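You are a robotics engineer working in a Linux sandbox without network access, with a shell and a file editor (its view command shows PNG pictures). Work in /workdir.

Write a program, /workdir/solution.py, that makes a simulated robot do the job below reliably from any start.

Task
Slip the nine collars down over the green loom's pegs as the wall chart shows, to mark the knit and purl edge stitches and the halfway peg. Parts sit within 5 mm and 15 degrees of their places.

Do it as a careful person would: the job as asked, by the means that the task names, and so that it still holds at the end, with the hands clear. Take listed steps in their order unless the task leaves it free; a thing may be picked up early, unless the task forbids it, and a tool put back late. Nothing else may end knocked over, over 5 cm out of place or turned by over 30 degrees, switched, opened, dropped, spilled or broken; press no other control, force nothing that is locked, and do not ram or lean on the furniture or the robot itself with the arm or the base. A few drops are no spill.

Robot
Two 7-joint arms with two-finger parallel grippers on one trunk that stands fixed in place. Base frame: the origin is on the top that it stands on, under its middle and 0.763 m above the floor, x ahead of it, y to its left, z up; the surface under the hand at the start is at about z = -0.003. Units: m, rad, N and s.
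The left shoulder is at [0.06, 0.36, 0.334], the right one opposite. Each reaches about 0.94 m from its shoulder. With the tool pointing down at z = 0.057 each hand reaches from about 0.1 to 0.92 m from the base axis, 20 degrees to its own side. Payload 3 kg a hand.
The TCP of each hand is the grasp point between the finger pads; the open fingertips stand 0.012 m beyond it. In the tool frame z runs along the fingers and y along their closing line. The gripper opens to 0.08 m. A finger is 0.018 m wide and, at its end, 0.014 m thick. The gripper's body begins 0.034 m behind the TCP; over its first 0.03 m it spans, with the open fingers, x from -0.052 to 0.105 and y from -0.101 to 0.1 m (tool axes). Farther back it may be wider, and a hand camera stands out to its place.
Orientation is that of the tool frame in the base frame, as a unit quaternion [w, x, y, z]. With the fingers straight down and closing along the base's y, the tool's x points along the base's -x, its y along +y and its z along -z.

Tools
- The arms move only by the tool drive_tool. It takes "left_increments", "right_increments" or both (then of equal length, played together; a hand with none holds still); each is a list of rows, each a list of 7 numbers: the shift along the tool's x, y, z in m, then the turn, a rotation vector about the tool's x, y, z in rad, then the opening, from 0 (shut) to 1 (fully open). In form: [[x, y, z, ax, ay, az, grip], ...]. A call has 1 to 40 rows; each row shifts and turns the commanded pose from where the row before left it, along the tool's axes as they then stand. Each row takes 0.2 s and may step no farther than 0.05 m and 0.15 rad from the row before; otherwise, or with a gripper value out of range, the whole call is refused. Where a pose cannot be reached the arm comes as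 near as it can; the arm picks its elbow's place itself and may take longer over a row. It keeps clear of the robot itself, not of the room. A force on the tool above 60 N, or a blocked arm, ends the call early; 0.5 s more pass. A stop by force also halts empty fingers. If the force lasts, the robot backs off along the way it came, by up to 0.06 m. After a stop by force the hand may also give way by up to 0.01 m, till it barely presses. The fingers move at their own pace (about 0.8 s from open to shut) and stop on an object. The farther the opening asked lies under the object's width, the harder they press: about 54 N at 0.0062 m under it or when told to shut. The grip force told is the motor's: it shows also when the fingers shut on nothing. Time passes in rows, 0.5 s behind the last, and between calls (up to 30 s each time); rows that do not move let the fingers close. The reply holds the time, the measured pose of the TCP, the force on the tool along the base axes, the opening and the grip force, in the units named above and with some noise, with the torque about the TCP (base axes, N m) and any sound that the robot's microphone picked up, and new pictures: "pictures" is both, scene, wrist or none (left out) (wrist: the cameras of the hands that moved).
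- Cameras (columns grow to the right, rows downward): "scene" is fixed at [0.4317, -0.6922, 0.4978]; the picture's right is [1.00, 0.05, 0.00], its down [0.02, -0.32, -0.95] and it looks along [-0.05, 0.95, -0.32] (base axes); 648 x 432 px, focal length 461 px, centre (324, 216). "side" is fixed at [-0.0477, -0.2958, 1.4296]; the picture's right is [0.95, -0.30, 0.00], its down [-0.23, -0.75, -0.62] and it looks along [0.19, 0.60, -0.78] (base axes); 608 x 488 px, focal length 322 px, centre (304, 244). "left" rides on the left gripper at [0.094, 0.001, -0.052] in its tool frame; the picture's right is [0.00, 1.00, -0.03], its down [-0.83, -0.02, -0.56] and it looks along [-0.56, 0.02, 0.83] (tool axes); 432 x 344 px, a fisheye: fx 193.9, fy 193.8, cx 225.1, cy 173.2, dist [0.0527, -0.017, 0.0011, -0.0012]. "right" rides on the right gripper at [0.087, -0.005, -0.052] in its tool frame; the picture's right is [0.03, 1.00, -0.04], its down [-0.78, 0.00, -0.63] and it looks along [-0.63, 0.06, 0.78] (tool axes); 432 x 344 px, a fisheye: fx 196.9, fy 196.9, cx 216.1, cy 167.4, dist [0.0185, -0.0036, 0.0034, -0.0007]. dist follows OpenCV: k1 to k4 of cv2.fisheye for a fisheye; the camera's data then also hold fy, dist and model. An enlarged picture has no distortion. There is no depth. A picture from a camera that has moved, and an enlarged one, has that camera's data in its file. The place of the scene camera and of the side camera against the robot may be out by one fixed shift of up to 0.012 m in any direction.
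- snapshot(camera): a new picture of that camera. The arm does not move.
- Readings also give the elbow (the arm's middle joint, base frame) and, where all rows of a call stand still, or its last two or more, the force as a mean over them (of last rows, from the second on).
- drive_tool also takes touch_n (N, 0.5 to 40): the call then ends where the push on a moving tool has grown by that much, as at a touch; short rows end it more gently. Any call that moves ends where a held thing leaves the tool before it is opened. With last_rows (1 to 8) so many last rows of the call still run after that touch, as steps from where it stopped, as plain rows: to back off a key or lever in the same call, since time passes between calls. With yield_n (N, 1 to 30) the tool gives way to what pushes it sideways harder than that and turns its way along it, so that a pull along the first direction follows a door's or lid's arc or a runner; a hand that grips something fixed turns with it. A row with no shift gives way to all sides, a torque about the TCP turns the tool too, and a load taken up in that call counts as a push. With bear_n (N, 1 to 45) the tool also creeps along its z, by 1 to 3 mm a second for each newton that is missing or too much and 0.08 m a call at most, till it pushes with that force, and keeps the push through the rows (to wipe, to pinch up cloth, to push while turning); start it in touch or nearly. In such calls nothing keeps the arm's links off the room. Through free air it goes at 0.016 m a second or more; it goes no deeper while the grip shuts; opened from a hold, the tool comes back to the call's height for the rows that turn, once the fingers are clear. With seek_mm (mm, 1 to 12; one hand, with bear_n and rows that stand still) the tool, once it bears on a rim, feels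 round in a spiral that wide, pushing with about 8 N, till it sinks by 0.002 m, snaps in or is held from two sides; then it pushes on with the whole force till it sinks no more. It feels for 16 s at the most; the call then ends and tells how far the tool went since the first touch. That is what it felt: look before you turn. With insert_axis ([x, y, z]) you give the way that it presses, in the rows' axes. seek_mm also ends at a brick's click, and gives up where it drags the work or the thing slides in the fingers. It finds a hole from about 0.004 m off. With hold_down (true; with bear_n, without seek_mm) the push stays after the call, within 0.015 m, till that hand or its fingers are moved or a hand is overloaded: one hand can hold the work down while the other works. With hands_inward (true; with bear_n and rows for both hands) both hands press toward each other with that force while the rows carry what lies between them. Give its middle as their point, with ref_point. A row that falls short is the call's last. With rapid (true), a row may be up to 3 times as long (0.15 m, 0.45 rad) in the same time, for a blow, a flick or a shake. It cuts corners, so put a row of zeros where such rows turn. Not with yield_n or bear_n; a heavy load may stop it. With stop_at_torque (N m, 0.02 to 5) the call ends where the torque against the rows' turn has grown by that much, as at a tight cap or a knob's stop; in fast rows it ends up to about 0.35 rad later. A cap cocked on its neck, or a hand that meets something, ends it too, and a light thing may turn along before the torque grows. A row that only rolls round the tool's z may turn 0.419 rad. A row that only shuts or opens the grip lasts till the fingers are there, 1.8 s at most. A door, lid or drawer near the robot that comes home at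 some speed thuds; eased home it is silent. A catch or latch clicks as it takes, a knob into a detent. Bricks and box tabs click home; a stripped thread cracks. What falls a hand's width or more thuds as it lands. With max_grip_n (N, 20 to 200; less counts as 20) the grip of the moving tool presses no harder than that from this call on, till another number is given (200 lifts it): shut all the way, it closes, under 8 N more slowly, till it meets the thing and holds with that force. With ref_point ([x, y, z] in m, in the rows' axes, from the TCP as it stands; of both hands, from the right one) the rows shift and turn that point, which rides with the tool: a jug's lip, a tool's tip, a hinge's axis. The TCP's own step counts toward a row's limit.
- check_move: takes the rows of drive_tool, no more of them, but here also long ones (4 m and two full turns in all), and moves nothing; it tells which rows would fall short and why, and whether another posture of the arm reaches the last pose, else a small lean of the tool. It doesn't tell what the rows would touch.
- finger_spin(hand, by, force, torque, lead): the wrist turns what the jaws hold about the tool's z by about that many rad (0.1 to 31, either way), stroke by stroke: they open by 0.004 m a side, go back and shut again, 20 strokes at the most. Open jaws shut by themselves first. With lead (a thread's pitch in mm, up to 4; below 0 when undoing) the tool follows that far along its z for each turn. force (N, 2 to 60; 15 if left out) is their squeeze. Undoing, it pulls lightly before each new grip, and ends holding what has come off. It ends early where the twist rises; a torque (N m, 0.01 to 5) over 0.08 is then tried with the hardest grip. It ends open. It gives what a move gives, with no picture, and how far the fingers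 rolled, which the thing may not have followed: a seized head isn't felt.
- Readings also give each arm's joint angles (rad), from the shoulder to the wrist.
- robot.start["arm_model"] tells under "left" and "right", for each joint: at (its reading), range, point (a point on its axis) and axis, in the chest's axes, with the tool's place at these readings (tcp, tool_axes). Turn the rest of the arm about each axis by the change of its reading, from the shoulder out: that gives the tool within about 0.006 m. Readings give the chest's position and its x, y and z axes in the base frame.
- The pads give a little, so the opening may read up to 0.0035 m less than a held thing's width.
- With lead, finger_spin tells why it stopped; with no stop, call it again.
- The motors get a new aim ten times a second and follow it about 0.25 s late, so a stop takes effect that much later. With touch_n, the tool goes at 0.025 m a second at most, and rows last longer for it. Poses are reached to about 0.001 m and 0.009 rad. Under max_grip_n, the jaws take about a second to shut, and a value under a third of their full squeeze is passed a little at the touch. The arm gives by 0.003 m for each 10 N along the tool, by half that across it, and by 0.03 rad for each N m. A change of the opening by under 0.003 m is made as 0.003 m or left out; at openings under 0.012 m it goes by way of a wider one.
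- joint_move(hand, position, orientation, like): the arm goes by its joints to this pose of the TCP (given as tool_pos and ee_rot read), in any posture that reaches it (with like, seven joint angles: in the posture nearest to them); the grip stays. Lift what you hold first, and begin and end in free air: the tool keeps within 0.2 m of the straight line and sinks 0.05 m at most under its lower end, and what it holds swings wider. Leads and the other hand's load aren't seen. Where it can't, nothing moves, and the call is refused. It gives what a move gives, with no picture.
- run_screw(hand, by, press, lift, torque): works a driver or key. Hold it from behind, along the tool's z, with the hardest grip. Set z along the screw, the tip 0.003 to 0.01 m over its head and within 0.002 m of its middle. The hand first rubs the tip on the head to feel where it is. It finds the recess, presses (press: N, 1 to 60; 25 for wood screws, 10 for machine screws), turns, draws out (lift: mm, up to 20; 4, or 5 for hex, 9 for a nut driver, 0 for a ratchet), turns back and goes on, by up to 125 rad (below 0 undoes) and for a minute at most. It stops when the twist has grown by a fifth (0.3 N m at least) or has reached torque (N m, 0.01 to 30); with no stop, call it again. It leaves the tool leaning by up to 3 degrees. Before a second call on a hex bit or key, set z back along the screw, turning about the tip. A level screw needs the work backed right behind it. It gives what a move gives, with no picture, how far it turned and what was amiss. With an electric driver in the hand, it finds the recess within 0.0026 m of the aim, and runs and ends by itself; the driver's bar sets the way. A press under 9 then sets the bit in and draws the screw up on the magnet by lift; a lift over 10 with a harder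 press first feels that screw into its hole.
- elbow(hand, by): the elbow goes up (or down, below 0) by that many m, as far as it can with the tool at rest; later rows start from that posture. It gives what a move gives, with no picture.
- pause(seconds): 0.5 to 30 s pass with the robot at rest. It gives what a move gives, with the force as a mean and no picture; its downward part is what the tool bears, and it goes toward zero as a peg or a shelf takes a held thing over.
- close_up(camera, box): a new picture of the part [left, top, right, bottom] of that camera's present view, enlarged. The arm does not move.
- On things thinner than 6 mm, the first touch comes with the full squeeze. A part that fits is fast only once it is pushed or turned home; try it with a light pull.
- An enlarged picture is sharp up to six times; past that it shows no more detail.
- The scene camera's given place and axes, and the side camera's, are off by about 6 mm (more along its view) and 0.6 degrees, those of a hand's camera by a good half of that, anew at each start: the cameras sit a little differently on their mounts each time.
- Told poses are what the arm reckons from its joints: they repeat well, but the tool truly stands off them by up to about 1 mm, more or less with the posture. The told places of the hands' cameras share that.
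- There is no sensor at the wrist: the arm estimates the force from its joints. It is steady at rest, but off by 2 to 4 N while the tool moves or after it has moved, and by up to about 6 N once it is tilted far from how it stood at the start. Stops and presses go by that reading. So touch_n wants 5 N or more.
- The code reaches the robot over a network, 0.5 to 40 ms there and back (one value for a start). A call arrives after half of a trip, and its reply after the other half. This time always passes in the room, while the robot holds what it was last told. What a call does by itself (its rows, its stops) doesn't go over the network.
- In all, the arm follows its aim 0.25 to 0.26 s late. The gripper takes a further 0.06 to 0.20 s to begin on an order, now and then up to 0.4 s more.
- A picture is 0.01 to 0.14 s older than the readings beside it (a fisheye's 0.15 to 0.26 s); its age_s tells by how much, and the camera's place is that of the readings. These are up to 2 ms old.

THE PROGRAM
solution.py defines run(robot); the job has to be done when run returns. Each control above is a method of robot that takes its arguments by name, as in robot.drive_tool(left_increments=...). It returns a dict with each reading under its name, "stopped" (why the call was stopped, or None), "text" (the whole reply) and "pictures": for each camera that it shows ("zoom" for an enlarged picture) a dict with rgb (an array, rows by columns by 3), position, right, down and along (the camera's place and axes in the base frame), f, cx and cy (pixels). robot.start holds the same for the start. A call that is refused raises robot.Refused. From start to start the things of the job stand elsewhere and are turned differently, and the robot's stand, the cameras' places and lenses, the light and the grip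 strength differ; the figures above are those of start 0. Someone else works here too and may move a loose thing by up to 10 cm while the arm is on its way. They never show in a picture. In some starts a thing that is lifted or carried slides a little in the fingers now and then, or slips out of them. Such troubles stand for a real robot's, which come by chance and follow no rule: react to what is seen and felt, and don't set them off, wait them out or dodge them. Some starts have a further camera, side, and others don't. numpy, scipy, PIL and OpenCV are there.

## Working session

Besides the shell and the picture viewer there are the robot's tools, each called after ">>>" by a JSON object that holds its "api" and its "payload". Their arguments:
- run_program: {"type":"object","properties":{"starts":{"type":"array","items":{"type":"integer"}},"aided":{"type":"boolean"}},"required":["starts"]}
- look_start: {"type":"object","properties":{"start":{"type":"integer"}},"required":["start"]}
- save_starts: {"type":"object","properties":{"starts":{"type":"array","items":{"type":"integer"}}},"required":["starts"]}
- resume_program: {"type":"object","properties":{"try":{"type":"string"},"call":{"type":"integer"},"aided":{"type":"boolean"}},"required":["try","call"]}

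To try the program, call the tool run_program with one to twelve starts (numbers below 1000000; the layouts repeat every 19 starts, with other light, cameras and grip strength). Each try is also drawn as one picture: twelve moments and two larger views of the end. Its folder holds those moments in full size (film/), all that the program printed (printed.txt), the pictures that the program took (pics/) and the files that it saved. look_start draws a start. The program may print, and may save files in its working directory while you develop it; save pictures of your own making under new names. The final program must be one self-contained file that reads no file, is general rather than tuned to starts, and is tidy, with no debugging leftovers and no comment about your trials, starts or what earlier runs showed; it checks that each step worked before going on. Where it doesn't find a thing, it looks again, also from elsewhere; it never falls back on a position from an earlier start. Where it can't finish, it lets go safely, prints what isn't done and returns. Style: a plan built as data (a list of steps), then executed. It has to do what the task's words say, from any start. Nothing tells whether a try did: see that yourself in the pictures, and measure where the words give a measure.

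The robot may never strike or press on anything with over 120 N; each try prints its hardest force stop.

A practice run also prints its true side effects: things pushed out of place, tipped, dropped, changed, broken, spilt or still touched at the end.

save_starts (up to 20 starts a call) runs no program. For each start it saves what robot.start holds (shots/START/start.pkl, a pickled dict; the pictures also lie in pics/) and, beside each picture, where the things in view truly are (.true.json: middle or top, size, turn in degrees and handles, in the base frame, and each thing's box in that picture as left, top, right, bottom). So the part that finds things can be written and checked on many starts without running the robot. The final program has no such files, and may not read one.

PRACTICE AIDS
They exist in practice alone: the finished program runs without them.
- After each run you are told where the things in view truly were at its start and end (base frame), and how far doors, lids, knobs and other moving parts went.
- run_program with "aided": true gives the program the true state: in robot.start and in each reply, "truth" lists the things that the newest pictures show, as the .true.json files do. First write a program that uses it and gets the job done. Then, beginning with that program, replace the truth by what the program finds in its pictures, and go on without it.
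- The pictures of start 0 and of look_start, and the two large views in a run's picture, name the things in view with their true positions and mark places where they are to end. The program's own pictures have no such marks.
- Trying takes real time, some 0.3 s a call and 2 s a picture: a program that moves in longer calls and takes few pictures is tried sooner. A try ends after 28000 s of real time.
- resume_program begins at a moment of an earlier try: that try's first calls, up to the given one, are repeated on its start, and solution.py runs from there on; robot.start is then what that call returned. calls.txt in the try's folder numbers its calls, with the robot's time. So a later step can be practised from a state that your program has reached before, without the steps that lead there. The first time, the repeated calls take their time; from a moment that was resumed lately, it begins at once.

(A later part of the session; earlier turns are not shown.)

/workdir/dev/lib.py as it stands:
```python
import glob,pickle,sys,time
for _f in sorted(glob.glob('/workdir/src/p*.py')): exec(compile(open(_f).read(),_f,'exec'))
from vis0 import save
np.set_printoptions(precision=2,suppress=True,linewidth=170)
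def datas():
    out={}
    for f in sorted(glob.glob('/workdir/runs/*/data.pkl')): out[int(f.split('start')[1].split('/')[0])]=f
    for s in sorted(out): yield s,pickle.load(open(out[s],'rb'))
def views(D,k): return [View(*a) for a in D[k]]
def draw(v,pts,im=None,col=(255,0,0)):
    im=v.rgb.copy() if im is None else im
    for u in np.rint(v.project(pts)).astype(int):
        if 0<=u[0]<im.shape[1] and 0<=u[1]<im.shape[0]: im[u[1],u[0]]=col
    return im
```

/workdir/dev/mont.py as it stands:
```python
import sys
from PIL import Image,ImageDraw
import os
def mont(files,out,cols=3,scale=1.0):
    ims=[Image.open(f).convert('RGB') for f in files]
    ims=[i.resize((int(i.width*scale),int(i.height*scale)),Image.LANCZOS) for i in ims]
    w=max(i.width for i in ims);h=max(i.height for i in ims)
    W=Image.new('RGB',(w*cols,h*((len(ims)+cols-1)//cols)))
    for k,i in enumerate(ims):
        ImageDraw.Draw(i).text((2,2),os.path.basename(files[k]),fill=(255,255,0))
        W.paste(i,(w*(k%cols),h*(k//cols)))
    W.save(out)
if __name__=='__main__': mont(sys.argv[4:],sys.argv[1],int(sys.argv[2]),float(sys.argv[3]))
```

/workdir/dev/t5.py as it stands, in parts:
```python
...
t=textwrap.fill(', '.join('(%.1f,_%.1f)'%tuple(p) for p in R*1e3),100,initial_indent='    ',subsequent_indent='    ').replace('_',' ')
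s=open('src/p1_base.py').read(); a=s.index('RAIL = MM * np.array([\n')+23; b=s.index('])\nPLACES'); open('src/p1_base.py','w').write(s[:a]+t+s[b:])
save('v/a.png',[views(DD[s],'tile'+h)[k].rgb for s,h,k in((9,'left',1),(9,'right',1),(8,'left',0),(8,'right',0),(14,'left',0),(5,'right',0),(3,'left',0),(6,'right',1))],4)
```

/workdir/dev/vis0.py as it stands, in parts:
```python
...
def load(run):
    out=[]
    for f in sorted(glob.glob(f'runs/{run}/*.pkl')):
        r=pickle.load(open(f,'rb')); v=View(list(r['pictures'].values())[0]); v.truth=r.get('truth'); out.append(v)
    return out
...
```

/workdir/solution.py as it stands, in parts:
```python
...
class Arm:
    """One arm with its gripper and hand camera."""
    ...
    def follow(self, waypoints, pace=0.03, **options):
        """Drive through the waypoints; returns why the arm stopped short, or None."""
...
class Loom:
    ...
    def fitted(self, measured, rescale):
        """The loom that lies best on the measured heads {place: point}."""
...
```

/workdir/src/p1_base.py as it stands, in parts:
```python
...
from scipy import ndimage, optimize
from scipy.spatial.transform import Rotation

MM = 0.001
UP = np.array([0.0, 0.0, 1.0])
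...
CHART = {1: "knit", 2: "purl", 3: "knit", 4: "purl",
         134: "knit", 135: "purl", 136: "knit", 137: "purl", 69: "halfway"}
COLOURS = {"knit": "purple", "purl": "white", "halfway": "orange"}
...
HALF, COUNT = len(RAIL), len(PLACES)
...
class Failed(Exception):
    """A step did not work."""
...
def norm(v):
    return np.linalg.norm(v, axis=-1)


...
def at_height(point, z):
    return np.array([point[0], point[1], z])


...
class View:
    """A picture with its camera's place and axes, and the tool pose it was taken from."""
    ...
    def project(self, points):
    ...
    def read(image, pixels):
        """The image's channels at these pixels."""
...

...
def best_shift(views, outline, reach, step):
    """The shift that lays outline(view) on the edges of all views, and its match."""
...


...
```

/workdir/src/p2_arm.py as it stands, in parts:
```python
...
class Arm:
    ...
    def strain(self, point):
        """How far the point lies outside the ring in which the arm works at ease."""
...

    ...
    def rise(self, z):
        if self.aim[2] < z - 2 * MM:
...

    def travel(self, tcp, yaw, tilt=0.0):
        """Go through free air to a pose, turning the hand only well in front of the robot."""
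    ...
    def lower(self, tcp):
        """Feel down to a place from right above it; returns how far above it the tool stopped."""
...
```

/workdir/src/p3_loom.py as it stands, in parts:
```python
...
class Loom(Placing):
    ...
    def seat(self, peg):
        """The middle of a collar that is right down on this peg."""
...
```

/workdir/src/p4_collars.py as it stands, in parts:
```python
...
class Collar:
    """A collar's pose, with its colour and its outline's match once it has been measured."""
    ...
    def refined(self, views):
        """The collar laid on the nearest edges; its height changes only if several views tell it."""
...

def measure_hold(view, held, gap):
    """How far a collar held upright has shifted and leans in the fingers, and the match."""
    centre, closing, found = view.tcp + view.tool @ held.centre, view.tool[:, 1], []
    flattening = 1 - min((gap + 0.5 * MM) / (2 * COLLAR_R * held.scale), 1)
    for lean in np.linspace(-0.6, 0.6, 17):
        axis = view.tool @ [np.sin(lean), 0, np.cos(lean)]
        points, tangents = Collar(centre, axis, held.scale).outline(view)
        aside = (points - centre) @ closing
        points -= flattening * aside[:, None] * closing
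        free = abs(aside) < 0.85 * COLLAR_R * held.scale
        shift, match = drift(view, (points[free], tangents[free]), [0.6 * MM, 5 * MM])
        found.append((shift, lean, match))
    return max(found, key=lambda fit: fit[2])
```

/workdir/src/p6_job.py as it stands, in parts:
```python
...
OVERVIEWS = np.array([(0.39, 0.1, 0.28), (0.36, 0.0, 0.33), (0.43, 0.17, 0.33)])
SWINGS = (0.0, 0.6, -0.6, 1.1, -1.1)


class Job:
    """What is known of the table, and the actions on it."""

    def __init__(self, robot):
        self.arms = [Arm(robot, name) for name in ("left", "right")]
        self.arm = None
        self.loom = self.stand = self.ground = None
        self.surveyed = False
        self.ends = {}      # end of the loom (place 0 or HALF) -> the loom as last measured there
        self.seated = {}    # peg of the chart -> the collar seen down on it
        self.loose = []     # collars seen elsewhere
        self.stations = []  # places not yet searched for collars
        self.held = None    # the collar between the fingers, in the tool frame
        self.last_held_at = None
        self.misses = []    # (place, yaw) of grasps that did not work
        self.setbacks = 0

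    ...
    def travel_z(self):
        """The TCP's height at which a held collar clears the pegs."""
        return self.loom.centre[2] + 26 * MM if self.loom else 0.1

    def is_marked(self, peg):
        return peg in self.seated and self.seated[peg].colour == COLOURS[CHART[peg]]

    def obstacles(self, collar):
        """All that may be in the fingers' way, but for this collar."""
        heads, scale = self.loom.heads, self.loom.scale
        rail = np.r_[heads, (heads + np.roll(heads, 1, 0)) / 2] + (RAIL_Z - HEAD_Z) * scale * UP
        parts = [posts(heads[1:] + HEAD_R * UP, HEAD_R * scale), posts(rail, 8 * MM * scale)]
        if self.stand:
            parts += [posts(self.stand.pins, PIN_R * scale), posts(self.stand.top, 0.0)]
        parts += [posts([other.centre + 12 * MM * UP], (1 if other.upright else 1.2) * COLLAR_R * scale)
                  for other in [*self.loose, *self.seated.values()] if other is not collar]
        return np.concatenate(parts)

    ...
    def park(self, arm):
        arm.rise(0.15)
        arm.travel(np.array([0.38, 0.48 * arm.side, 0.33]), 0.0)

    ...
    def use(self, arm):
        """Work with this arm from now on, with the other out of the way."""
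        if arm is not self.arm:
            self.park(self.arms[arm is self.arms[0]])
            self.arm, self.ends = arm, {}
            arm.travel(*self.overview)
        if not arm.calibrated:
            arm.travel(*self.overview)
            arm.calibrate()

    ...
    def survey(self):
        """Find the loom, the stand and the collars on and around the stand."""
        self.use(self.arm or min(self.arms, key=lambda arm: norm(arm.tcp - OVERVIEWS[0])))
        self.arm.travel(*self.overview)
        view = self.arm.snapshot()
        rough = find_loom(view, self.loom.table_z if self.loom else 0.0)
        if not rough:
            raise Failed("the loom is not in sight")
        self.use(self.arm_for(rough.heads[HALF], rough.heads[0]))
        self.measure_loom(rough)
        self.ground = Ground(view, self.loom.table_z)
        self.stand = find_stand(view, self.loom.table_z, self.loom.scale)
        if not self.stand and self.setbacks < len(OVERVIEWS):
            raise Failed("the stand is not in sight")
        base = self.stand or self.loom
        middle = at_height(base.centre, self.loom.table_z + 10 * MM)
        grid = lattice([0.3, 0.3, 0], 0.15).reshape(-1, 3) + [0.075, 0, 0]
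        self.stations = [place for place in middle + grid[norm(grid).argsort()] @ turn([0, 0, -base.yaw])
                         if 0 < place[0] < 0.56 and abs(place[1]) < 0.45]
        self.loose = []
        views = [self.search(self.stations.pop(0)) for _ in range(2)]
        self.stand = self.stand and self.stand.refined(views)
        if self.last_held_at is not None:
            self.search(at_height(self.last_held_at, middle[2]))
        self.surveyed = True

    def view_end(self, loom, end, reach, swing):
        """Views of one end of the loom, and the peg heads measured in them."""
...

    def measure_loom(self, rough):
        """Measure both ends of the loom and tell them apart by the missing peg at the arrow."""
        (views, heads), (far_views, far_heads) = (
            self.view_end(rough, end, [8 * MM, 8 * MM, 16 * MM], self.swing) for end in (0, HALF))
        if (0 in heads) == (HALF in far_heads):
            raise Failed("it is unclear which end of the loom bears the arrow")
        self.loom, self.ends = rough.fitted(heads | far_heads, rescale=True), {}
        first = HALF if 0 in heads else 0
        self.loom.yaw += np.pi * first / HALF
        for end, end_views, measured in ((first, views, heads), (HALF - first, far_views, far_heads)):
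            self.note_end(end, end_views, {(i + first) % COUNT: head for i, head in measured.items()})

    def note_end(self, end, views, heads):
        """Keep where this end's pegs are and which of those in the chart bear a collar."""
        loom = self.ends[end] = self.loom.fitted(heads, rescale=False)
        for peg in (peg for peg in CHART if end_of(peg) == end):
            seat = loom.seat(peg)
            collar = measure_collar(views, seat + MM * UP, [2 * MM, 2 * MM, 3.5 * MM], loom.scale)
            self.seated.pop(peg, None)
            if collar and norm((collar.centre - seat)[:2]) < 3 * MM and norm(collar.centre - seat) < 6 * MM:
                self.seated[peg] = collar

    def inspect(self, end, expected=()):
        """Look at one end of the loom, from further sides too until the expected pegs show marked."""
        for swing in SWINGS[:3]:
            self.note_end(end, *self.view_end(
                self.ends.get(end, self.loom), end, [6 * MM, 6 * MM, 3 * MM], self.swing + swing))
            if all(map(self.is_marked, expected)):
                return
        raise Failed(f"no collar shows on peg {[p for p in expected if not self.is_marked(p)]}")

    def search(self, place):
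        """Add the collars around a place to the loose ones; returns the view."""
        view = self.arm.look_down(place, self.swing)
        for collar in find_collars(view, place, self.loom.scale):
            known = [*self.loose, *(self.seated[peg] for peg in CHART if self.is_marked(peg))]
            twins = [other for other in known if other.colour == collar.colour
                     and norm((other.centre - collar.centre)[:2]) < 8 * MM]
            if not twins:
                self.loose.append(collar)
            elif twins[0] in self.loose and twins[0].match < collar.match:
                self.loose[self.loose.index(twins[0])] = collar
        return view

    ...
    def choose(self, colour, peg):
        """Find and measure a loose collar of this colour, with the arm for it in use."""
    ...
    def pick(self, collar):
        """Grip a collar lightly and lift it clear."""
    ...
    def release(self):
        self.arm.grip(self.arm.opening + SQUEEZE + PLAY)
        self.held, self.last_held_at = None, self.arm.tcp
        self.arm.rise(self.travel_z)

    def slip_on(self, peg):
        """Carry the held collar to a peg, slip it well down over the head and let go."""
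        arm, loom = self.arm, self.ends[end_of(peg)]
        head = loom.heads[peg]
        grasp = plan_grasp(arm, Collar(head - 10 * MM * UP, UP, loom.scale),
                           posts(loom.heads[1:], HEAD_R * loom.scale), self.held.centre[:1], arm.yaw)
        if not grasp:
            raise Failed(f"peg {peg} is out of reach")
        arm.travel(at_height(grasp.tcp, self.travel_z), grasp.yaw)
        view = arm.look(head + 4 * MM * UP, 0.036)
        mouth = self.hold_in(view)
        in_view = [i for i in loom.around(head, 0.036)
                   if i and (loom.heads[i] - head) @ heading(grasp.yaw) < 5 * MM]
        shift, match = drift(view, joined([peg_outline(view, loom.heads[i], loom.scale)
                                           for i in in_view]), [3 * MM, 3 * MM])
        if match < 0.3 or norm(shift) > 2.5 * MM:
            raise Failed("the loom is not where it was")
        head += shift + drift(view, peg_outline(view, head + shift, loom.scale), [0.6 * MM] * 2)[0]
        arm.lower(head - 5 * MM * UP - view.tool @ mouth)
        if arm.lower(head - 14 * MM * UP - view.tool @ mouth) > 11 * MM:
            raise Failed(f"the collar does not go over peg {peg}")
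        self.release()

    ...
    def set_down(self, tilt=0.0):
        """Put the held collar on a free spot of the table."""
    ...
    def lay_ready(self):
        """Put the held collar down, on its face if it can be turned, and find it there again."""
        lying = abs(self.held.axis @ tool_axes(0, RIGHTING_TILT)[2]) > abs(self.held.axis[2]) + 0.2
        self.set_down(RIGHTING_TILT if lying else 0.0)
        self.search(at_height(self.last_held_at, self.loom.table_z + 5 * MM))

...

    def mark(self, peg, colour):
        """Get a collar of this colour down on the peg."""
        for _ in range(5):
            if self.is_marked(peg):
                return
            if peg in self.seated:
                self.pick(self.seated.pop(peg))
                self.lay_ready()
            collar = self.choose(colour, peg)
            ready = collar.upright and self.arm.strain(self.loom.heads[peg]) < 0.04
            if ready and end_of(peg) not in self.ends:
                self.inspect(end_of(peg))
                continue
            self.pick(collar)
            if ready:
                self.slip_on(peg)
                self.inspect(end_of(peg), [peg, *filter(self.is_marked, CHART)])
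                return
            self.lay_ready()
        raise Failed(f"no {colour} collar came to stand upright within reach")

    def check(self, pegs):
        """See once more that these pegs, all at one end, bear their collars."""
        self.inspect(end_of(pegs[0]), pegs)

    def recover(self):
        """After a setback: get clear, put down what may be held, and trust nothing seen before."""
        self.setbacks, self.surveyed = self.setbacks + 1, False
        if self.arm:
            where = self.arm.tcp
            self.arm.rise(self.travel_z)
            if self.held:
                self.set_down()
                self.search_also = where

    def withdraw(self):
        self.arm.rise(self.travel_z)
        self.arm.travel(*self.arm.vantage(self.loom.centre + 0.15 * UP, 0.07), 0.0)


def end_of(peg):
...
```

```bash
cd /workdir; df -h . | tail -1; python3 - <<'E'
s=open('src/p1_base.py').read()
s=s.replace("from scipy.spatial.transform","from scipy.spatial import KDTree\nfrom scipy.spatial.transform")
open('src/p1_base.py','w').write(s)
s=open('src/p6_job.py').read()
def rep(a,b):
    global s
    assert a in s,a
    s=s.replace(a,b)
def cut(a,b,new):
    global s
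    i=s.index(a); j=s.index(b,i) if b else len(s); s=s[:i]+new+s[j:]
cut("        self.ends = {}      #","        self.setbacks = 0",'''        self.fresh_end = None  # the loom's end (place 0 or HALF) that this arm measured last
        self.marks = {}        # peg of the chart -> colour of the collar seen down on it
        self.loose = []        # collars seen elsewhere
        self.stations = []     # places not yet searched for collars
        self.suspects = []     # places where a collar may just have been left
        self.misses = []       # place and yaw of grasps that did not work
        self.held = None       # the collar between the fingers, in the tool frame
''')
rep("        self.arm = None\n","        self.arm, self.setback_kinds = None, (Failed, robot.Refused)\n")
rep("return peg in self.seated and self.seated[peg].colour == COLOURS[CHART[peg]]","""return self.marks.get(peg) == COLOURS[CHART[peg]]

    def seated(self, pegs):
        return [Collar(self.loom.seat(peg), UP, self.loom.scale, self.marks[peg]) for peg in pegs]""")
rep("*self.seated.values()]","*self.seated(self.marks)]")
rep("""            self.park(self.arms[arm is self.arms[0]])
            self.arm, self.ends = arm, {}""","""            self.park(next(other for other in self.arms if other is not arm))
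            self.arm, self.fresh_end = arm, None""")
rep("""        if self.last_held_at is not None:
            self.search(at_height(self.last_held_at, middle[2]))
        self.surveyed = True""","""        for place in self.suspects:
            self.search(at_height(place, middle[2]))
        self.suspects, self.surveyed = [], True""")
cut("    def measure_loom(","    def search(",'''    def measure_loom(self, rough):
        """Measure both ends of the loom and tell them apart by the missing peg at the arrow."""
        heads = {}
        for end in (HALF, 0):
            heads |= self.view_end(rough, end, [8 * MM, 8 * MM, 16 * MM], self.swing)[1]
        if (0 in heads) == (HALF in heads):
            raise Failed("it is unclear which end of the loom bears the arrow")
        self.loom, self.fresh_end = rough.fitted(heads, rescale=True), None
        if 0 in heads:
            self.loom.yaw += np.pi

    def inspect(self, end, expected=()):
        """Measure one end of the loom and note its collars; the expected pegs must show marked."""
        unseen = set(expected)
        for swing in SWINGS[:3]:
            views, heads = self.view_end(self.loom, end, [6 * MM, 6 * MM, 3 * MM], self.swing + swing)
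            if 0 in heads:
                raise Failed("the loom is not where it was")
            self.loom, self.fresh_end = self.loom.fitted(heads, rescale=False), end
            for peg in pegs_at(end):
                colour = colour_on(views, self.loom.seat(peg), self.loom.scale)
                if colour:
                    self.marks[peg] = colour
                if colour and self.is_marked(peg):
                    unseen.discard(peg)
            if not unseen:
                return
        for peg in filter(self.is_marked, unseen):
            del self.marks[peg]
        raise Failed(f"the right collar does not show on pegs {sorted(unseen)}")

''')
rep("*(self.seated[peg] for peg in CHART if self.is_marked(peg))]","*self.seated(filter(self.is_marked, CHART))]")
rep("        self.held, self.last_held_at = None, self.arm.tcp\n","        self.held = None\n")
rep("arm, loom = self.arm, self.ends[end_of(peg)]","arm, loom = self.arm, self.loom")
rep("        arm.lower(head - 5 * MM * UP - view.tool @ mouth)\n","")
rep("self.search(at_height(self.last_held_at, self.loom.table_z + 5 * MM))","self.search(at_height(self.arm.tcp, self.loom.table_z + 5 * MM))")
cut("    def mark(self",None,'''    def mark(self, peg, colour):
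        """Get a collar of this colour down on the peg."""
        for _ in range(5):
            if self.is_marked(peg):
                return
            if peg in self.marks:
                self.pick(*self.seated([peg]))
                del self.marks[peg]
                self.lay_ready()
            collar = self.choose(colour, peg)
            if not collar.upright or self.arm.strain(self.loom.heads[peg]) > 0.04:
                self.pick(collar)
                self.lay_ready()
                continue
            if self.fresh_end != end_of(peg):
                self.inspect(end_of(peg))
            if peg not in self.marks:
                self.pick(collar)
                self.slip_on(peg)
                self.inspect(end_of(peg), [peg])
        if not self.is_marked(peg):
            raise Failed(f"no {colour} collar came to stand upright within reach")

    def get_clear(self):
        """Lift the hand, and put down what it may still hold."""
        if self.arm:
            self.arm.rise(self.travel_z)
            self.suspects = self.suspects[-2:] + [self.arm.tcp]
        if self.held:
            self.set_down()
            self.suspects.append(self.arm.tcp)

    def attempt(self, step):
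        """Carry out a step, after a setback with a fresh look at everything; True if it worked."""
        for _ in range(TRIES):
            try:
                if not self.surveyed:
                    self.get_clear()
                    self.survey()
                step.action(self, *step.arguments)
                return True
            except self.setback_kinds as reason:
                print(f"Setback ({step.text}): {reason}")
                self.setbacks, self.surveyed = self.setbacks + 1, False
        return False

    def withdraw(self):
        """End with empty hands, well above the table."""
        for _ in range(TRIES):
            try:
                self.get_clear()
                if self.arm:
                    self.arm.rise(0.2)
                return
            except self.setback_kinds as reason:
                print(f"Setback (withdrawing): {reason}")


@dataclass
class Step:
    text: str
    action: callable
    arguments: tuple


PLAN = [
    *(Step(f"{kind} collar on peg {peg}", Job.mark, (peg, COLOURS[kind]))
      for peg, kind in CHART.items()),
    Step("check of the halfway peg", Job.inspect, (HALF, pegs_at(HALF))),
    Step("check of the edge pegs", Job.inspect, (0, pegs_at(0))),
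]


def run(robot):
    job = Job(robot)
    for _ in range(ROUNDS):
        undone = [step for step in PLAN if job.setbacks > PATIENCE or not job.attempt(step)]
        if not undone and all(map(job.is_marked, CHART)):
            break
    job.withdraw()
    missing = [f"{kind} collar on peg {peg}" for peg, kind in CHART.items() if not job.is_marked(peg)]
    print("Not done: " + "; ".join(missing) if missing else "All nine collars are down on their pegs.")
''')
rep('''SWINGS = (0.0, 0.6, -0.6, 1.1, -1.1)
''','''SWINGS = (0.0, 0.6, -0.6, 1.1, -1.1)
TRIES, ROUNDS, PATIENCE = 4, 3, 40


def end_of(peg):
    return HALF if abs(peg - HALF) < HALF / 2 else 0


def pegs_at(end):
    return [peg for peg in CHART if end_of(peg) == end]
''')
open('src/p6_job.py','w').write(s)
s=open('src/p4_collars.py').read()
rep("def measure_hold(",'''def colour_on(views, seat, scale):
    """The colour of the collar that is down at this seat on a peg, or None."""
    shift, _ = best_shift(views, Collar(seat + MM * UP, UP, scale).outline,
                          [1.6 * MM, 1.6 * MM, 3.2 * MM], 0.4 * MM)
    collar = Collar(seat + MM * UP + shift, UP, scale).refined(views)
    off = collar.centre - seat
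    return collar.colour if collar.match > 0.3 and norm(off[:2]) < 3 * MM and off[2] < 6 * MM else None


def measure_hold(''')
open('src/p4_collars.py','w').write(s)
E
cat > dev/wrap.py <<'E'


import pickle as _pk
_LOG=[]; _V={}
def _pack(a):
    if isinstance(a,View):
        if id(a) not in _V:
            p={k:v for k,v in a.picture.items() if k!='rgb'}
            _V[id(a)]=(a,('VIEW',cv2.imencode('.png',a.rgb)[1],p,a.place,a.axes,a.tcp,a.tool))
        return _V[id(a)][1]
    if isinstance(a,(Collar,Placing,Grasp)): return ('OBJ',type(a).__name__,dict(vars(a)))
    if isinstance(a,(list,tuple)): return [_pack(x) for x in a]
    if isinstance(a,(Arm,Job)): return getattr(a,'name','job')
    if isinstance(a,np.ndarray): return a.copy()
    return a
def _hook(owner,name,extra=None):
    f=owner[name] if isinstance(owner,dict) else getattr(owner,name)
    def g(*a,**k):
        if name=='measure_collar' and len(a[0])==1: return f(*a,**k)
        if name=='drift' and a[2][1]==5*MM: return f(*a,**k)
        e=[name,_pack(a),'FAILED',None]; _LOG.append(e)
        try: r=f(*a,**k)
        except Failed as x: e[2]='FAILED '+str(x); raise
        e[2]=_pack(r); e[3]=extra and extra(*a); return r
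    if isinstance(owner,dict): owner[name]=g
    else: setattr(owner,name,g)
for _n in 'find_loom find_stand measure_pegs find_collars measure_collar colour_on measure_hold drift'.split(): _hook(globals(),_n)
_st=lambda a,*_:(a.gap,a.reading[a.name+'_gripper_force'],a.reading['time_s'],a.tcp,a.yaw,a.tilt,a.reading.get(a.name+'_joint angles'))
for _n in 'lower grip'.split(): _hook(Arm,_n,_st)
for _n in 'pick slip_on set_down survey park grasp_for'.split(): _hook(Job,_n)
_run=run
def run(robot):
    try: _run(robot)
    finally: _pk.dump(_LOG,open('log.pkl','wb'))
E
cat >> dev/lib.py <<'E'
_C={}
def unpack(a):
    if isinstance(a,tuple) and a and isinstance(a[0],str) and a[0]=='VIEW':
        if id(a) not in _C: _C[id(a)]=(a,View(dict(a[2],rgb=cv2.imdecode(a[1],1)),*a[3:]))
        return _C[id(a)][1]
    if isinstance(a,tuple) and a and isinstance(a[0],str) and a[0]=='OBJ': return globals()[a[1]](**a[2])
    if isinstance(a,list): return [unpack(x) for x in a]
    return a
def log(run):
    _C.clear(); return unpack(pickle.load(open(run+'/log.pkl','rb')))
def br(v): return np.clip(255*(v.rgb/255.)**.6*1.1,0,255).astype(np.uint8)
def dr(v,p,im,col=(0,255,255)):
    for u in v.project(p): cv2.circle(im,tuple(int(round(a)) for a in u),1,col,-1)
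    return im
def cs(c): return c and f'{(c.colour or "-")[0]}{np.round(c.centre*1000,1)} t{np.degrees(np.arccos(min(1,abs(c.axis[2])))):.0f} m{c.match:.2f}'
E
cat > dev/show.py <<'E'
from lib import *
L=log(sys.argv[1]); lo,hi=(int(sys.argv[2]),int(sys.argv[3])) if len(sys.argv)>2 else (0,9999)
for i,(n,a,r,x) in enumerate(L):
    if not lo<=i<=hi: continue
    if isinstance(r,str) and r.startswith('FAILED'): print(i,n,r[:110]); continue
    if n=='measure_pegs': print(i,'pegs missing',[p for p in a[2] if p not in r],np.mean([r[p]-a[1].heads[p] for p in r],0)*1000 if r else '',''.join((e[2] or '-')[0] for e in L[i+1:i+9] if e[0]=='colour_on'))
    elif n=='find_collars': print(i,'found',' '.join(f'{c.colour[0]}{c.match:.2f}{"" if c.upright else "L"}' for c in r))
    elif n=='measure_collar': print(i,'close',cs(r),r and (r.centre-a[1])*1000)
    elif n=='measure_hold': print(i,'  hold',r[0]@a[0].tool*1000,round(r[1],2),round(r[2],2))
    elif n=='drift': print(i,'  drift',r[0]@a[0].tool*1000,round(r[1],2))
    elif n=='lower': print(i,'  lower',(x[3]-a[1])*1000,x[:3],round(x[4],2),round(x[5],2))
    elif n=='grip':
        if a[1]<.0135: print(i,'  grip',round(a[1]*1000,1),x[:2])
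    elif n=='pick': print(i,'pick merit',round(L[i+1][2].merit*1000,1))
    elif n in('slip_on','set_down','park','survey'): print(i,n,a[1:])
E
cat src/p*.py dev/wrap.py > solution.py; python3 -c "exec(open('solution.py').read())"
```

```text
/dev/vda        252G  1.9G   80G   3% /
```

>>> {"api": "run_program", "payload": {"starts": [9]}}

```text
start 9: the program ran to its end; ended at 47 s after 60 calls; force stops 0; side effects: none; picture: runs/013_start9/film.png
truly, at the start (base frame, m): serpentine knitting loom middle [0.335, 0.245, 0.009], turned -81.0 degrees; knit peg collar middle [0.201, 0.142, 0.008], turned -64.0 degrees; purl peg collar middle [0.254, 0.071, 0.008], turned 17.0 degrees; knit peg collar middle [0.232, 0.145, 0.008], turned 128.0 degrees; purl peg collar middle [0.207, 0.054, 0.008], turned 156.0 degrees; knit peg collar middle [0.216, 0.079, 0.008], turned 124.0 degrees; purl peg collar middle [0.247, 0.105, 0.008], turned 112.0 degrees; knit peg collar middle [0.191, 0.198, 0.008], turned 121.0 degrees; purl peg collar middle [0.161, 0.162, -0.003], turned -78.0 degrees; halfway peg collar middle [0.19, 0.115, 0.008], turned 48.0 degrees; lamp key middle [0.472, -0.054, 0.004], slid to -0.0 (shut 0.0, open 0.001); bead jar lid middle [0.719, 0.003, 0.08], turned -82.0 degrees; lamp remote middle [0.475, -0.05, -0.003], turned -132.0 degrees; spot key middle [0.458, -0.07, 0.004], slid to -0.0 (shut 0.0, open 0.001); bead jar middle [0.719, 0.003, 0.037], turned -82.0 degrees; crochet hook middle [0.569, 0.191, -0.006], turned -82.0 degrees
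truly, at the end (base frame, m): serpentine knitting loom middle [0.335, 0.245, 0.009], turned -81.0 degrees; knit peg collar middle [0.201, 0.142, 0.008], turned -64.0 degrees; purl peg collar middle [0.254, 0.071, 0.008], turned 17.0 degrees; knit peg collar middle [0.232, 0.145, 0.008], turned 128.0 degrees; purl peg collar middle [0.207, 0.054, 0.008], turned 156.0 degrees; knit peg collar middle [0.216, 0.079, 0.008], turned 124.0 degrees; purl peg collar middle [0.247, 0.105, 0.008], turned 112.0 degrees; knit peg collar middle [0.191, 0.198, 0.008], turned 121.0 degrees; purl peg collar middle [0.161, 0.162, -0.003], turned -78.0 degrees; halfway peg collar middle [0.19, 0.115, 0.008], turned 48.0 degrees; pencil middle [0.598, 0.315, -0.005], turned 11.0 degrees; coil stitch marker middle [0.292, 0.146, 0.004], turned -81.0 degrees; pattern sheet middle [0.597, 0.458, -0.009], its own corners [[0.502, 0.544, -0.009], [0.549, 0.339, -0.009], [0.693, 0.372, -0.009], [0.646, 0.577, -0.009]], 100% lying open; crochet hook middle [0.569, 0.191, -0.006], turned -82.0 degrees; crochet hook middle [0.623, 0.176, -0.005], turned -92.0 degrees; collar stand middle [0.22, 0.125, 0.003], turned -77.0 degrees
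truly, parts that move: lamp key slides from 0 (shut) to 1 (open) mm: -0 at the start, -0 to -0 on the way, -0 at the end; spot key slides from 0 (shut) to 1 (open) mm: -0 at the start, -0 to -0 on the way, -0 at the end

Setback (purl collar on peg 2): the arm fell short
Setback (purl collar on peg 2): the arm fell short
Setback (purl collar on peg 2): the arm fell short
Setback (purl collar on peg 2): the arm fell short
Setback (knit collar on peg 3): the arm fell short
Setback (knit collar on peg 3): the arm fell short
Setback (knit collar on peg 3): the arm fell short
Setback (knit collar on peg 3): the arm fell short
Setback (purl collar on peg 4): the arm fell short
Setback (purl collar on peg 4): the arm fell short
Setback (purl collar on peg 4): the arm fell short
Setback (purl collar on peg 4): the arm fell short
Setback (knit collar on peg 134): the arm fell short
Setback (knit collar on peg 134): the arm fell short
Setback (knit collar on peg 134): the arm fell short
Setback (knit collar on peg 134): the arm fell short
Setback (purl collar on peg 135): the arm fell short
Setback (purl collar on peg 135): the arm fell short
Setback (purl collar on peg 135): the arm fell short
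Setback (purl collar on peg 135): the arm fell short
Setback (knit collar on peg 136): the arm fell short
Setback (knit collar on peg 136): the arm fell short
Setback (knit collar on peg 136): the arm fell short
Setback (knit collar on peg 136): the arm fell short
Setback (purl collar on peg 137): the arm fell short
Setback (purl collar on peg 137): the arm fell short
Setback (purl collar on peg 137): the arm fell short
Setback (purl collar on peg 137): the arm fell short
Setback (halfway collar on peg 69): the arm fell short
Setback (halfway collar on peg 69): the arm fell short
Setback (halfway collar on peg 69): the arm fell short
Setback (halfway collar on peg 69): the arm fell short
Setback (check of the halfway peg): the arm fell short
Setback (check of the halfway peg): the arm fell short
Setback (check of the halfway peg): the arm fell short
Setback (check of the halfway peg): the arm fell short
Setback (check of the edge pegs): the arm fell short
Setback (check of the edge pegs): the arm fell short
Setback (check of the edge pegs): the arm fell short
Setback (check of the edge pegs): the arm fell short
Setback (withdrawing): the arm fell short
Setback (withdrawing): the arm fell short
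Setback (withdrawing): the arm fell short
Setback (withdrawing): the arm fell short
Not done: knit collar on peg 1; purl collar on peg 2; knit collar on peg 3; purl collar on peg 4; knit collar on peg 134; purl collar on peg 135; knit collar on peg 136; purl collar on peg 137; halfway collar on peg 69
```

```bash
cd /workdir; head -4 runs/013_start9/printed.txt; head -18 runs/013_start9/calls.txt; python3 dev/show.py runs/013_start9 | head; python3 - <<'E'
import pickle,numpy as np
for s in range(0,19,1):
    d=pickle.load(open(f'shots/{s}/start.pkl','rb')); print(s,d['left_tool_pos'],d['right_tool_pos'],d['left_ee_rot'],d['right_ee_rot'])
print(d['arm_model']['right']['range'])
E
python3 dev/mont.py v/a.png 3 0.7 $(ls runs/013_start9/film/* | sed -n '3p;5p;12p')
```

```text
Setback (knit collar on peg 1): the arm fell short
Setback (knit collar on peg 1): the arm fell short
Setback (knit collar on peg 1): the arm fell short
Setback (knit collar on peg 1): the arm fell short
1 1.2 s drive_tool
2 3.0 s drive_tool
3 3.7 s drive_tool
4 4.8 s pause
5 4.8 s close_up
6 4.8 s close_up
7 5.8 s drive_tool
8 6.9 s pause
9 6.9 s snapshot
10 10.9 s drive_tool
11 12.0 s pause
12 12.0 s close_up
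13 12.9 s drive_tool
14 13.7 s drive_tool
15 14.4 s drive_tool
16 15.1 s drive_tool
17 15.8 s drive_tool
18 16.5 s drive_tool
0 survey FAILED the arm fell short
1 park ['left']
0 [0.4267, 0.4759, 0.3435] [0.5417, 0.0286, 0.3104] [0.0, 0.0, 1.0, 0.0] [0.0, 0.0, 1.0, 0.0]
1 [0.5305, 0.2117, 0.2795] [0.5619, -0.2631, 0.2338] [0.0, 0.0, 1.0, 0.0] [0.0, 0.0, 1.0, 0.0]
2 [0.4964, 0.2478, 0.2987] [0.6218, -0.2579, 0.2503] [0.0, 0.0, 1.0, 0.0] [0.0, 0.001, 1.0, 0.0]
3 [0.6141, 0.1353, 0.2635] [0.5871, -0.3158, 0.2374] [-0.001, 0.0, 1.0, 0.0] [0.0, 0.0, 1.0, 0.0]
4 [0.5709, 0.2813, 0.255] [0.549, -0.1295, 0.2847] [-0.001, 0.001, 1.0, 0.0] [-0.001, 0.001, 1.0, 0.0]
5 [0.5442, 0.1285, 0.2823] [0.6254, -0.2835, 0.2963] [0.0, 0.002, 1.0, 0.001] [0.001, -0.001, 1.0, 0.0]
6 [0.4429, 0.5058, 0.2668] [0.4797, 0.0712, 0.2707] [0.001, 0.0, 1.0, 0.001] [0.0, -0.001, 1.0, -0.001]
7 [0.3594, 0.4701, 0.3236] [0.66, -0.0131, 0.3324] [-0.001, 0.0, 1.0, 0.0] [0.0, 0.0, 1.0, 0.0]
8 [0.5688, 0.1928, 0.231] [0.6141, -0.2031, 0.3045] [0.0, 0.0, 1.0, 0.0] [0.0, 0.0, 1.0, 0.0]
9 [0.3857, 0.5669, 0.3276] [0.5259, 0.0111, 0.2324] [0.0, 0.0, 1.0, 0.0] [0.0, 0.0, 1.0, 0.0]
10 [0.5547, 0.1228, 0.3139] [0.4107, -0.3125, 0.2867] [0.0, 0.0, 1.0, 0.0] [0.001, -0.001, 1.0, 0.0]
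11 [0.5189, 0.4265, 0.2497] [0.4987, -0.1285, 0.339] [0.0, 0.0, 1.0, 0.0] [0.0, 0.0, 1.0, 0.0]
12 [0.5727, 0.2344, 0.3213] [0.5934, -0.2699, 0.3307] [0.0, 0.0, 1.0, 0.0] [0.0, 0.0, 1.0, 0.0]
13 [0.5443, 0.1327, 0.2355] [0.6307, -0.2911, 0.2323] [0.0, -0.003, 1.0, -0.002] [-0.001, 0.0, 1.0, 0.0]
14 [0.4567, 0.4809, 0.345] [0.6268, 0.0411, 0.2686] [-0.001, 0.0, 1.0, 0.0] [0.0, 0.001, 1.0, 0.0]
15 [0.504, 0.2436, 0.2967] [0.5814, -0.2397, 0.3304] [0.0, 0.0, 1.0, 0.0] [0.001, 0.0, 1.0, 0.0]
16 [0.5402, 0.1457, 0.3169] [0.5169, -0.3107, 0.2928] [0.001, 0.0, 1.0, 0.0] [0.0, 0.0, 1.0, 0.0]
17 [0.5855, 0.3231, 0.2625] [0.6045, -0.2356, 0.2411] [0.0, 0.0, 1.0, 0.0] [0.0, 0.0, 1.0, 0.0]
18 [0.5137, 0.2035, 0.2958] [0.5834, -0.2374, 0.314] [0.0, 0.0, 1.0, 0.0] [0.0, 0.0, 1.0, 0.0]
[[-2.86234, 2.86234], [-1.72788, 1.72788], [-2.86234, 2.86234], [0.10472, 3.03687], [-2.86234, 2.86234], [-0.57596, 3.12414], [-3.64774, 2.07694]]
```

View /workdir/v/a.png

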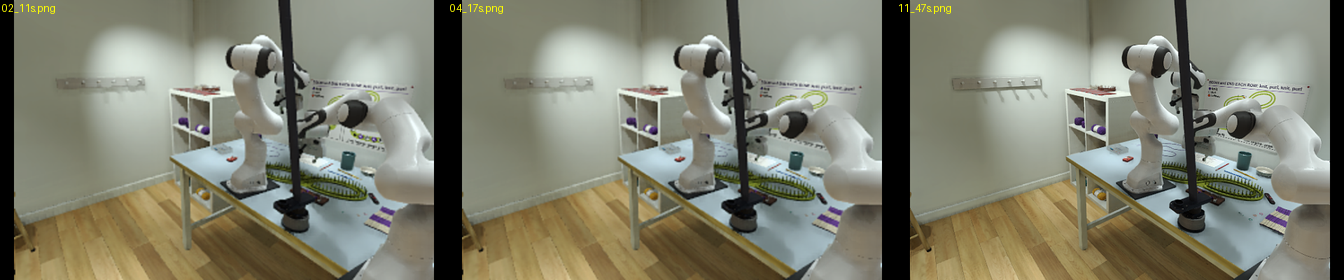

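```bash
cd /workdir; sed '/^def run/,$d' <(cat src/p*.py) > solution.py; cat >> solution.py <<'E'
def run(robot):
    print(robot.start['text'][:500])
    a=Arm(robot,'right'); a.follow([(a.tcp+0.03*UP,a.yaw,0)]); print(a.reading['text'][:400]); print([k for k in a.reading])
E
```

```text
(no output)
```

>>> {"api": "resume_program", "payload": {"try": "013_start9", "call": 13}}

```text
start 9: the program crashed; ended at 13 s after 0 calls; force stops 0; side effects: none; picture: runs/014_start9/film.png
truly, at the start (base frame, m): serpentine knitting loom middle [0.335, 0.245, 0.009], turned -81.0 degrees; knit peg collar middle [0.201, 0.142, 0.008], turned -64.0 degrees; purl peg collar middle [0.254, 0.071, 0.008], turned 17.0 degrees; knit peg collar middle [0.232, 0.145, 0.008], turned 128.0 degrees; purl peg collar middle [0.207, 0.054, 0.008], turned 156.0 degrees; knit peg collar middle [0.216, 0.079, 0.008], turned 124.0 degrees; purl peg collar middle [0.247, 0.105, 0.008], turned 112.0 degrees; knit peg collar middle [0.191, 0.198, 0.008], turned 121.0 degrees; purl peg collar middle [0.161, 0.162, -0.003], turned -78.0 degrees; halfway peg collar middle [0.19, 0.115, 0.008], turned 48.0 degrees; lamp key middle [0.472, -0.054, 0.004], slid to -0.0 (shut 0.0, open 0.001); bead jar lid middle [0.719, 0.003, 0.08], turned -82.0 degrees; lamp remote middle [0.475, -0.05, -0.003], turned -132.0 degrees; spot key middle [0.458, -0.07, 0.004], slid to -0.0 (shut 0.0, open 0.001); bead jar middle [0.719, 0.003, 0.037], turned -82.0 degrees; crochet hook middle [0.569, 0.191, -0.006], turned -82.0 degrees
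truly, at the end (base frame, m): serpentine knitting loom middle [0.335, 0.245, 0.009], turned -81.0 degrees; knit peg collar middle [0.201, 0.142, 0.008], turned -64.0 degrees; purl peg collar middle [0.254, 0.071, 0.008], turned 17.0 degrees; knit peg collar middle [0.232, 0.145, 0.008], turned 128.0 degrees; purl peg collar middle [0.207, 0.054, 0.008], turned 156.0 degrees; knit peg collar middle [0.216, 0.079, 0.008], turned 124.0 degrees; purl peg collar middle [0.247, 0.105, 0.008], turned 112.0 degrees; knit peg collar middle [0.191, 0.198, 0.008], turned 121.0 degrees; purl peg collar middle [0.161, 0.162, -0.003], turned -78.0 degrees; halfway peg collar middle [0.19, 0.115, 0.008], turned 48.0 degrees; pencil middle [0.598, 0.315, -0.005], turned 11.0 degrees; coil stitch marker middle [0.292, 0.146, 0.004], turned -81.0 degrees; pattern sheet middle [0.597, 0.458, -0.009], its own corners [[0.502, 0.544, -0.009], [0.549, 0.339, -0.009], [0.693, 0.372, -0.009], [0.646, 0.577, -0.009]], 100% lying open; crochet hook middle [0.569, 0.191, -0.006], turned -82.0 degrees; crochet hook middle [0.623, 0.176, -0.005], turned -92.0 degrees; collar stand middle [0.22, 0.125, 0.003], turned -77.0 degrees
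truly, parts that move: lamp key slides from 0 (shut) to 1 (open) mm: -0 at the start, -0 to -0 on the way, -0 at the end; spot key slides from 0 (shut) to 1 (open) mm: -0 at the start, -0 to -0 on the way, -0 at the end
time_s: 12.9
left_tool_pos: [0.3794, 0.4799, 0.3298]
left_ee_rot: [0.0, 0.0, 1.0, 0.0]
left_ft_force: [-0.3, 0.7, 0.6]
left_wrist_torque: [-0.22, 0.0, -0.02]
left_finger_gap: 0.08
left_gripper_force: 0.0
left_joint angles: [-0.475, -0.658, 0.106, 2.69, 0.073, 1.108, -0.422]
left_elbow: [-0.05, 0.2929, 0.6339]
right_tool_pos: [0.3953, 0.3541, 0.0866]
right_ee_rot: [0.002, -0.131, 0.991, 0.0]
right_ft_force: [0.2, -1.2, -0.2]
right_wrist_torque: [0.29, 0.02, -0.08]
right_finger_gap: 0.08
right_gri
Traceback (most recent call last):
  File "solution.py", line 1201, in run
    a=Arm(robot,'right'); a.follow([(a.tcp+0.03*UP,a.yaw,0)]); print(a.reading['text'][:400]); print([k for k in a.reading])
  File "solution.py", line 256, in __init__
    self.lens = robot.start["pictures"][name]
                ~~~~~~~~~~~~~~~~~~~~~~~^^^^^^
KeyError: 'right'
```

```bash
cd /workdir; python3 - <<'E'
s=open('src/p6_job.py').read()
def rep(a,b):
    global s
    assert a in s,a
    s=s.replace(a,b)
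rep("""        arm.rise(0.15)
        arm.travel(np.array([0.38, 0.48 * arm.side, 0.33]), 0.0)""","""        if arm is self.arm:
            arm.travel(*self.overview)
        arm.travel(PARKING * [1, arm.side, 1], 0.8 * arm.side)""")
rep("SWINGS = (","PARKING = np.array([0.36, 0.63, 0.45])\nSWINGS = (")
rep("if self.loom else 0.1","if self.loom else 0.06")
rep("self.arm.rise(0.2)","self.arm.travel(OVERVIEWS[0], 0.0, 0.5)")
open('src/p6_job.py','w').write(s)
s=open('dev/wrap.py').read()
rep("_run=run\n","""_fo=Arm.follow
def _f(self,w,*a,**k):
    r=_fo(self,w,*a,**k)
    if r: _LOG.append(['stop',[self.name,w[-1],self.tcp,self.reading['text']],r,None])
    return r
Arm.follow=_f
PATIENCE=7
_run=run
""")
open('dev/wrap.py','w').write(s)
s=open('dev/show.py').read()
s+="    elif n=='stop': print(i,'STOP',a[0],a[1][0],a[1][1:],a[2],r[:90],[l[:200] for l in a[3].split('\\n') if 'short' in l or (a[0]+'_joint angles') in l])\n"
open('dev/show.py','w').write(s)
E
cat src/p*.py dev/wrap.py > solution.py; wc -l src/*
```

```text
  241 src/p1_base.py
  204 src/p2_arm.py
  162 src/p3_loom.py
  150 src/p4_collars.py
   55 src/p5_grasp.py
  397 src/p6_job.py
   11 src/rail.txt
 1220 total
```

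>>> {"api": "run_program", "payload": {"starts": [9,4]}}

```text
start 9: the program crashed; ended at 29 s after 27 calls; force stops 0; side effects: none; picture: runs/015_start9/film.png
truly, at the start (base frame, m): serpentine knitting loom middle [0.335, 0.245, 0.009], turned -81.0 degrees; knit peg collar middle [0.201, 0.142, 0.008], turned -64.0 degrees; purl peg collar middle [0.254, 0.071, 0.008], turned 17.0 degrees; knit peg collar middle [0.232, 0.145, 0.008], turned 128.0 degrees; purl peg collar middle [0.207, 0.054, 0.008], turned 156.0 degrees; knit peg collar middle [0.216, 0.079, 0.008], turned 124.0 degrees; purl peg collar middle [0.247, 0.105, 0.008], turned 112.0 degrees; knit peg collar middle [0.191, 0.198, 0.008], turned 121.0 degrees; purl peg collar middle [0.161, 0.162, -0.003], turned -78.0 degrees; halfway peg collar middle [0.19, 0.115, 0.008], turned 48.0 degrees; lamp key middle [0.472, -0.054, 0.004], slid to -0.0 (shut 0.0, open 0.001); bead jar lid middle [0.719, 0.003, 0.08], turned -82.0 degrees; lamp remote middle [0.475, -0.05, -0.003], turned -132.0 degrees; spot key middle [0.458, -0.07, 0.004], slid to -0.0 (shut 0.0, open 0.001); bead jar middle [0.719, 0.003, 0.037], turned -82.0 degrees; crochet hook middle [0.569, 0.191, -0.006], turned -82.0 degrees
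truly, at the end (base frame, m): serpentine knitting loom middle [0.335, 0.245, 0.009], turned -81.0 degrees; knit peg collar middle [0.201, 0.142, 0.008], turned -64.0 degrees; purl peg collar middle [0.254, 0.071, 0.008], turned 17.0 degrees; knit peg collar middle [0.232, 0.145, 0.008], turned 128.0 degrees; purl peg collar middle [0.207, 0.054, 0.008], turned 156.0 degrees; knit peg collar middle [0.216, 0.079, 0.008], turned 124.0 degrees; purl peg collar middle [0.247, 0.105, 0.008], turned 112.0 degrees; knit peg collar middle [0.191, 0.198, 0.008], turned 121.0 degrees; purl peg collar middle [0.161, 0.162, -0.003], turned -78.0 degrees; halfway peg collar middle [0.19, 0.115, 0.008], turned 48.0 degrees; coil stitch marker middle [0.292, 0.146, 0.004], turned -81.0 degrees; collar stand middle [0.22, 0.125, 0.003], turned -77.0 degrees; coil stitch marker middle [0.248, -0.046, -0.008], turned -71.0 degrees; oval stitch marker middle [0.244, -0.061, -0.009], turned -81.0 degrees; ring stitch marker middle [0.289, -0.093, -0.008], turned -84.0 degrees; ring stitch marker middle [0.244, -0.102, -0.008], turned -39.0 degrees
truly, parts that move: lamp key slides from 0 (shut) to 1 (open) mm: -0 at the start, -0 to -0 on the way, -0 at the end; spot key slides from 0 (shut) to 1 (open) mm: -0 at the start, -0 to -0 on the way, -0 at the end
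Traceback (most recent call last):
  File "solution.py", line 1249, in run
    try: _run(robot)
         ~~~~^^^^^^^
  File "solution.py", line 1204, in run
    undone = [step for step in PLAN if job.setbacks > PATIENCE or not job.attempt(step)]
                                                                      ~~~~~~~~~~~^^^^^^
  File "solution.py", line 1166, in attempt
    self.survey()
    ~~~~~~~~~~~^^
  File "solution.py", line 1231, in g
    try: r=f(*a,**k)
           ~^^^^^^^^
  File "solution.py", line 924, in survey
    views = [self.search(self.stations.pop(0)) for _ in range(2)]
             ~~~~~~~~~~~^^^^^^^^^^^^^^^^^^^^^^
  File "solution.py", line 973, in search
    for collar in find_collars(view, place, self.loom.scale):
                  ~~~~~~~~~~~~^^^^^^^^^^^^^^^^^^^^^^^^^^^^^^
  File "solution.py", line 1231, in g
    try: r=f(*a,**k)
           ~^^^^^^^^
  File "solution.py", line 720, in find_collars
    collar = measure_collar([view], place, [2.5 * MM, 2.5 * MM, 0], scale)
  File "solution.py", line 1228, in g
    if name=='measure_collar' and len(a[0])==1: return f(*a,**k)
                                                       ~^^^^^^^^
  File "solution.py", line 732, in measure_collar
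    collar = likeliest(views, guesses)
  File "solution.py", line 705, in likeliest
    upright, *others = (guess.refined(views) for guess in [guesses[0], *others])
    ^^^^^^^^^^^^^^^^
  File "solution.py", line 705, in <genexpr>
    upright, *others = (guess.refined(views) for guess in [guesses[0], *others])
                        ~~~~~~~~~~~~~^^^^^^^
  File "solution.py", line 696, in refined
    found = collar(fit_outline(views, lambda view, x: collar(x).outline(view), np.zeros(5),
                   ~~~~~~~~~~~^^^^^^^^^^^^^^^^^^^^^^^^^^^^^^^^^^^^^^^^^^^^^^^^^^^^^^^^^^^^^
  File "solution.py", line 204, in fit_outline
    ((view.project(outline(view, x + 1e-3 * dx)[0]) - pixels) * normals).sum(-1) / 1e-3
      ~~~~~~~~~~~~~~~~~~~~~~~~~~~~~~~~~~~~~~~~~~~~~~^~~~~~~~
ValueError: operands could not be broadcast together with shapes (77,2) (46,2)

start 4: the program ran to its end; ended at 361 s after 261 calls; force stops 0; side effects: collar is still touched; picture: runs/015_start4/film.png
truly, at the start (base frame, m): serpentine knitting loom middle [0.313, 0.097, 0.013], turned -88.0 degrees; bead jar lid middle [0.673, -0.17, 0.084], turned -92.0 degrees; pattern sheet middle [0.599, 0.279, -0.005], its own corners [[0.514, 0.375, -0.005], [0.537, 0.166, -0.005], [0.684, 0.182, -0.005], [0.661, 0.391, -0.005]], 100% lying open; bead jar middle [0.673, -0.17, 0.041], turned -92.0 degrees; lamp key middle [0.511, -0.208, 0.007], slid to -0.0 (shut 0.0, open 0.001); lamp remote middle [0.514, -0.204, 0.001], turned -137.0 degrees; spot key middle [0.495, -0.223, 0.007], slid to -0.0 (shut 0.0, open 0.001); pencil middle [0.622, 0.132, -0.001], turned -1.0 degrees; crochet hook middle [0.596, -0.053, -0.001], turned -78.0 degrees; notions dish middle [0.682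, -0.068, 0.011], turned -88.0 degrees; crochet hook middle [0.541, -0.01, -0.002], turned -83.0 degrees; hook pot middle [0.678, 0.042, 0.042], turned -88.0 degrees; leftover yarn middle [0.576, -0.348, 0.013]; ring stitch marker middle [0.266, -0.242, -0.004], turned -73.0 degrees; coil stitch marker middle [0.26, 0.006, 0.007], turned -88.0 degrees; winder spindle middle [0.645, -0.515, 0.075], turned to 0.0 degrees (shut 0.0, open 360.0)
truly, at the end (base frame, m): serpentine knitting loom middle [0.313, 0.097, 0.013], turned -88.0 degrees; purl peg collar middle [0.169, 0.003, 0.011], turned 9.0 degrees; knit peg collar middle [0.204, -0.01, 0.011], turned 161.0 degrees; purl peg collar middle [0.198, 0.038, 0.043], turned -95.0 degrees; knit peg collar middle [0.262, -0.012, 0.01], turned 174.0 degrees; purl peg collar middle [0.264, -0.031, 0.01], turned 118.0 degrees; purl peg collar middle [0.26, 0.006, 0.012], turned 88.0 degrees; halfway peg collar middle [0.211, -0.087, 0.011], turned 136.0 degrees; collar stand middle [0.188, -0.028, 0.006], turned -84.0 degrees; ring stitch marker middle [0.219, -0.226, -0.004], turned -84.0 degrees; ring stitch marker middle [0.19, -0.239, -0.004], turned -123.0 degrees; ring stitch marker middle [0.266, -0.242, -0.004], turned -73.0 degrees; crochet hook middle [0.541, -0.01, -0.002], turned -83.0 degrees; loom hook middle [0.22, 0.444, 0.0], turned 29.0 degrees; lamp remote middle [0.514, -0.204, 0.001], turned -137.0 degrees; crochet hook middle [0.596, -0.053, -0.001], turned -78.0 degrees
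truly, parts that move: lamp key slides from 0 (shut) to 1 (open) mm: -0 at the start, -0 to -0 on the way, -0 at the end; spot key slides from 0 (shut) to 1 (open) mm: -0 at the start, -0 to -0 on the way, -0 at the end; winder spindle turns from 0 (shut) to 360 (open) degrees: 0 at the start, 0 to 0 on the way, 0 at the end; count key slides from 0 (shut) to 1 (open) mm: -0 at the start, -0 to -0 on the way, -0 at the end; yarn scale tare button slides from 0 (shut) to 2 (open) mm: -0 at the start, -0 to -0 on the way, -0 at the end
Setback (knit collar on peg 1): the collar does not show between the fingers
Setback (purl collar on peg 135): the collar has moved between the fingers
Setback (purl collar on peg 135): there is no free spot on the table
Setback (purl collar on peg 135): there is no free spot on the table
Setback (purl collar on peg 135): there is no free spot on the table
Setback (knit collar on peg 136): there is no free spot on the table
Setback (knit collar on peg 136): there is no free spot on the table
Setback (knit collar on peg 136): there is no free spot on the table
Setback (knit collar on peg 136): there is no free spot on the table
Setback (withdrawing): there is no free spot on the table
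Setback (withdrawing): there is no free spot on the table
Setback (withdrawing): there is no free spot on the table
Setback (withdrawing): there is no free spot on the table
Not done: purl collar on peg 135; knit collar on peg 136; purl collar on peg 137; halfway collar on peg 69
```

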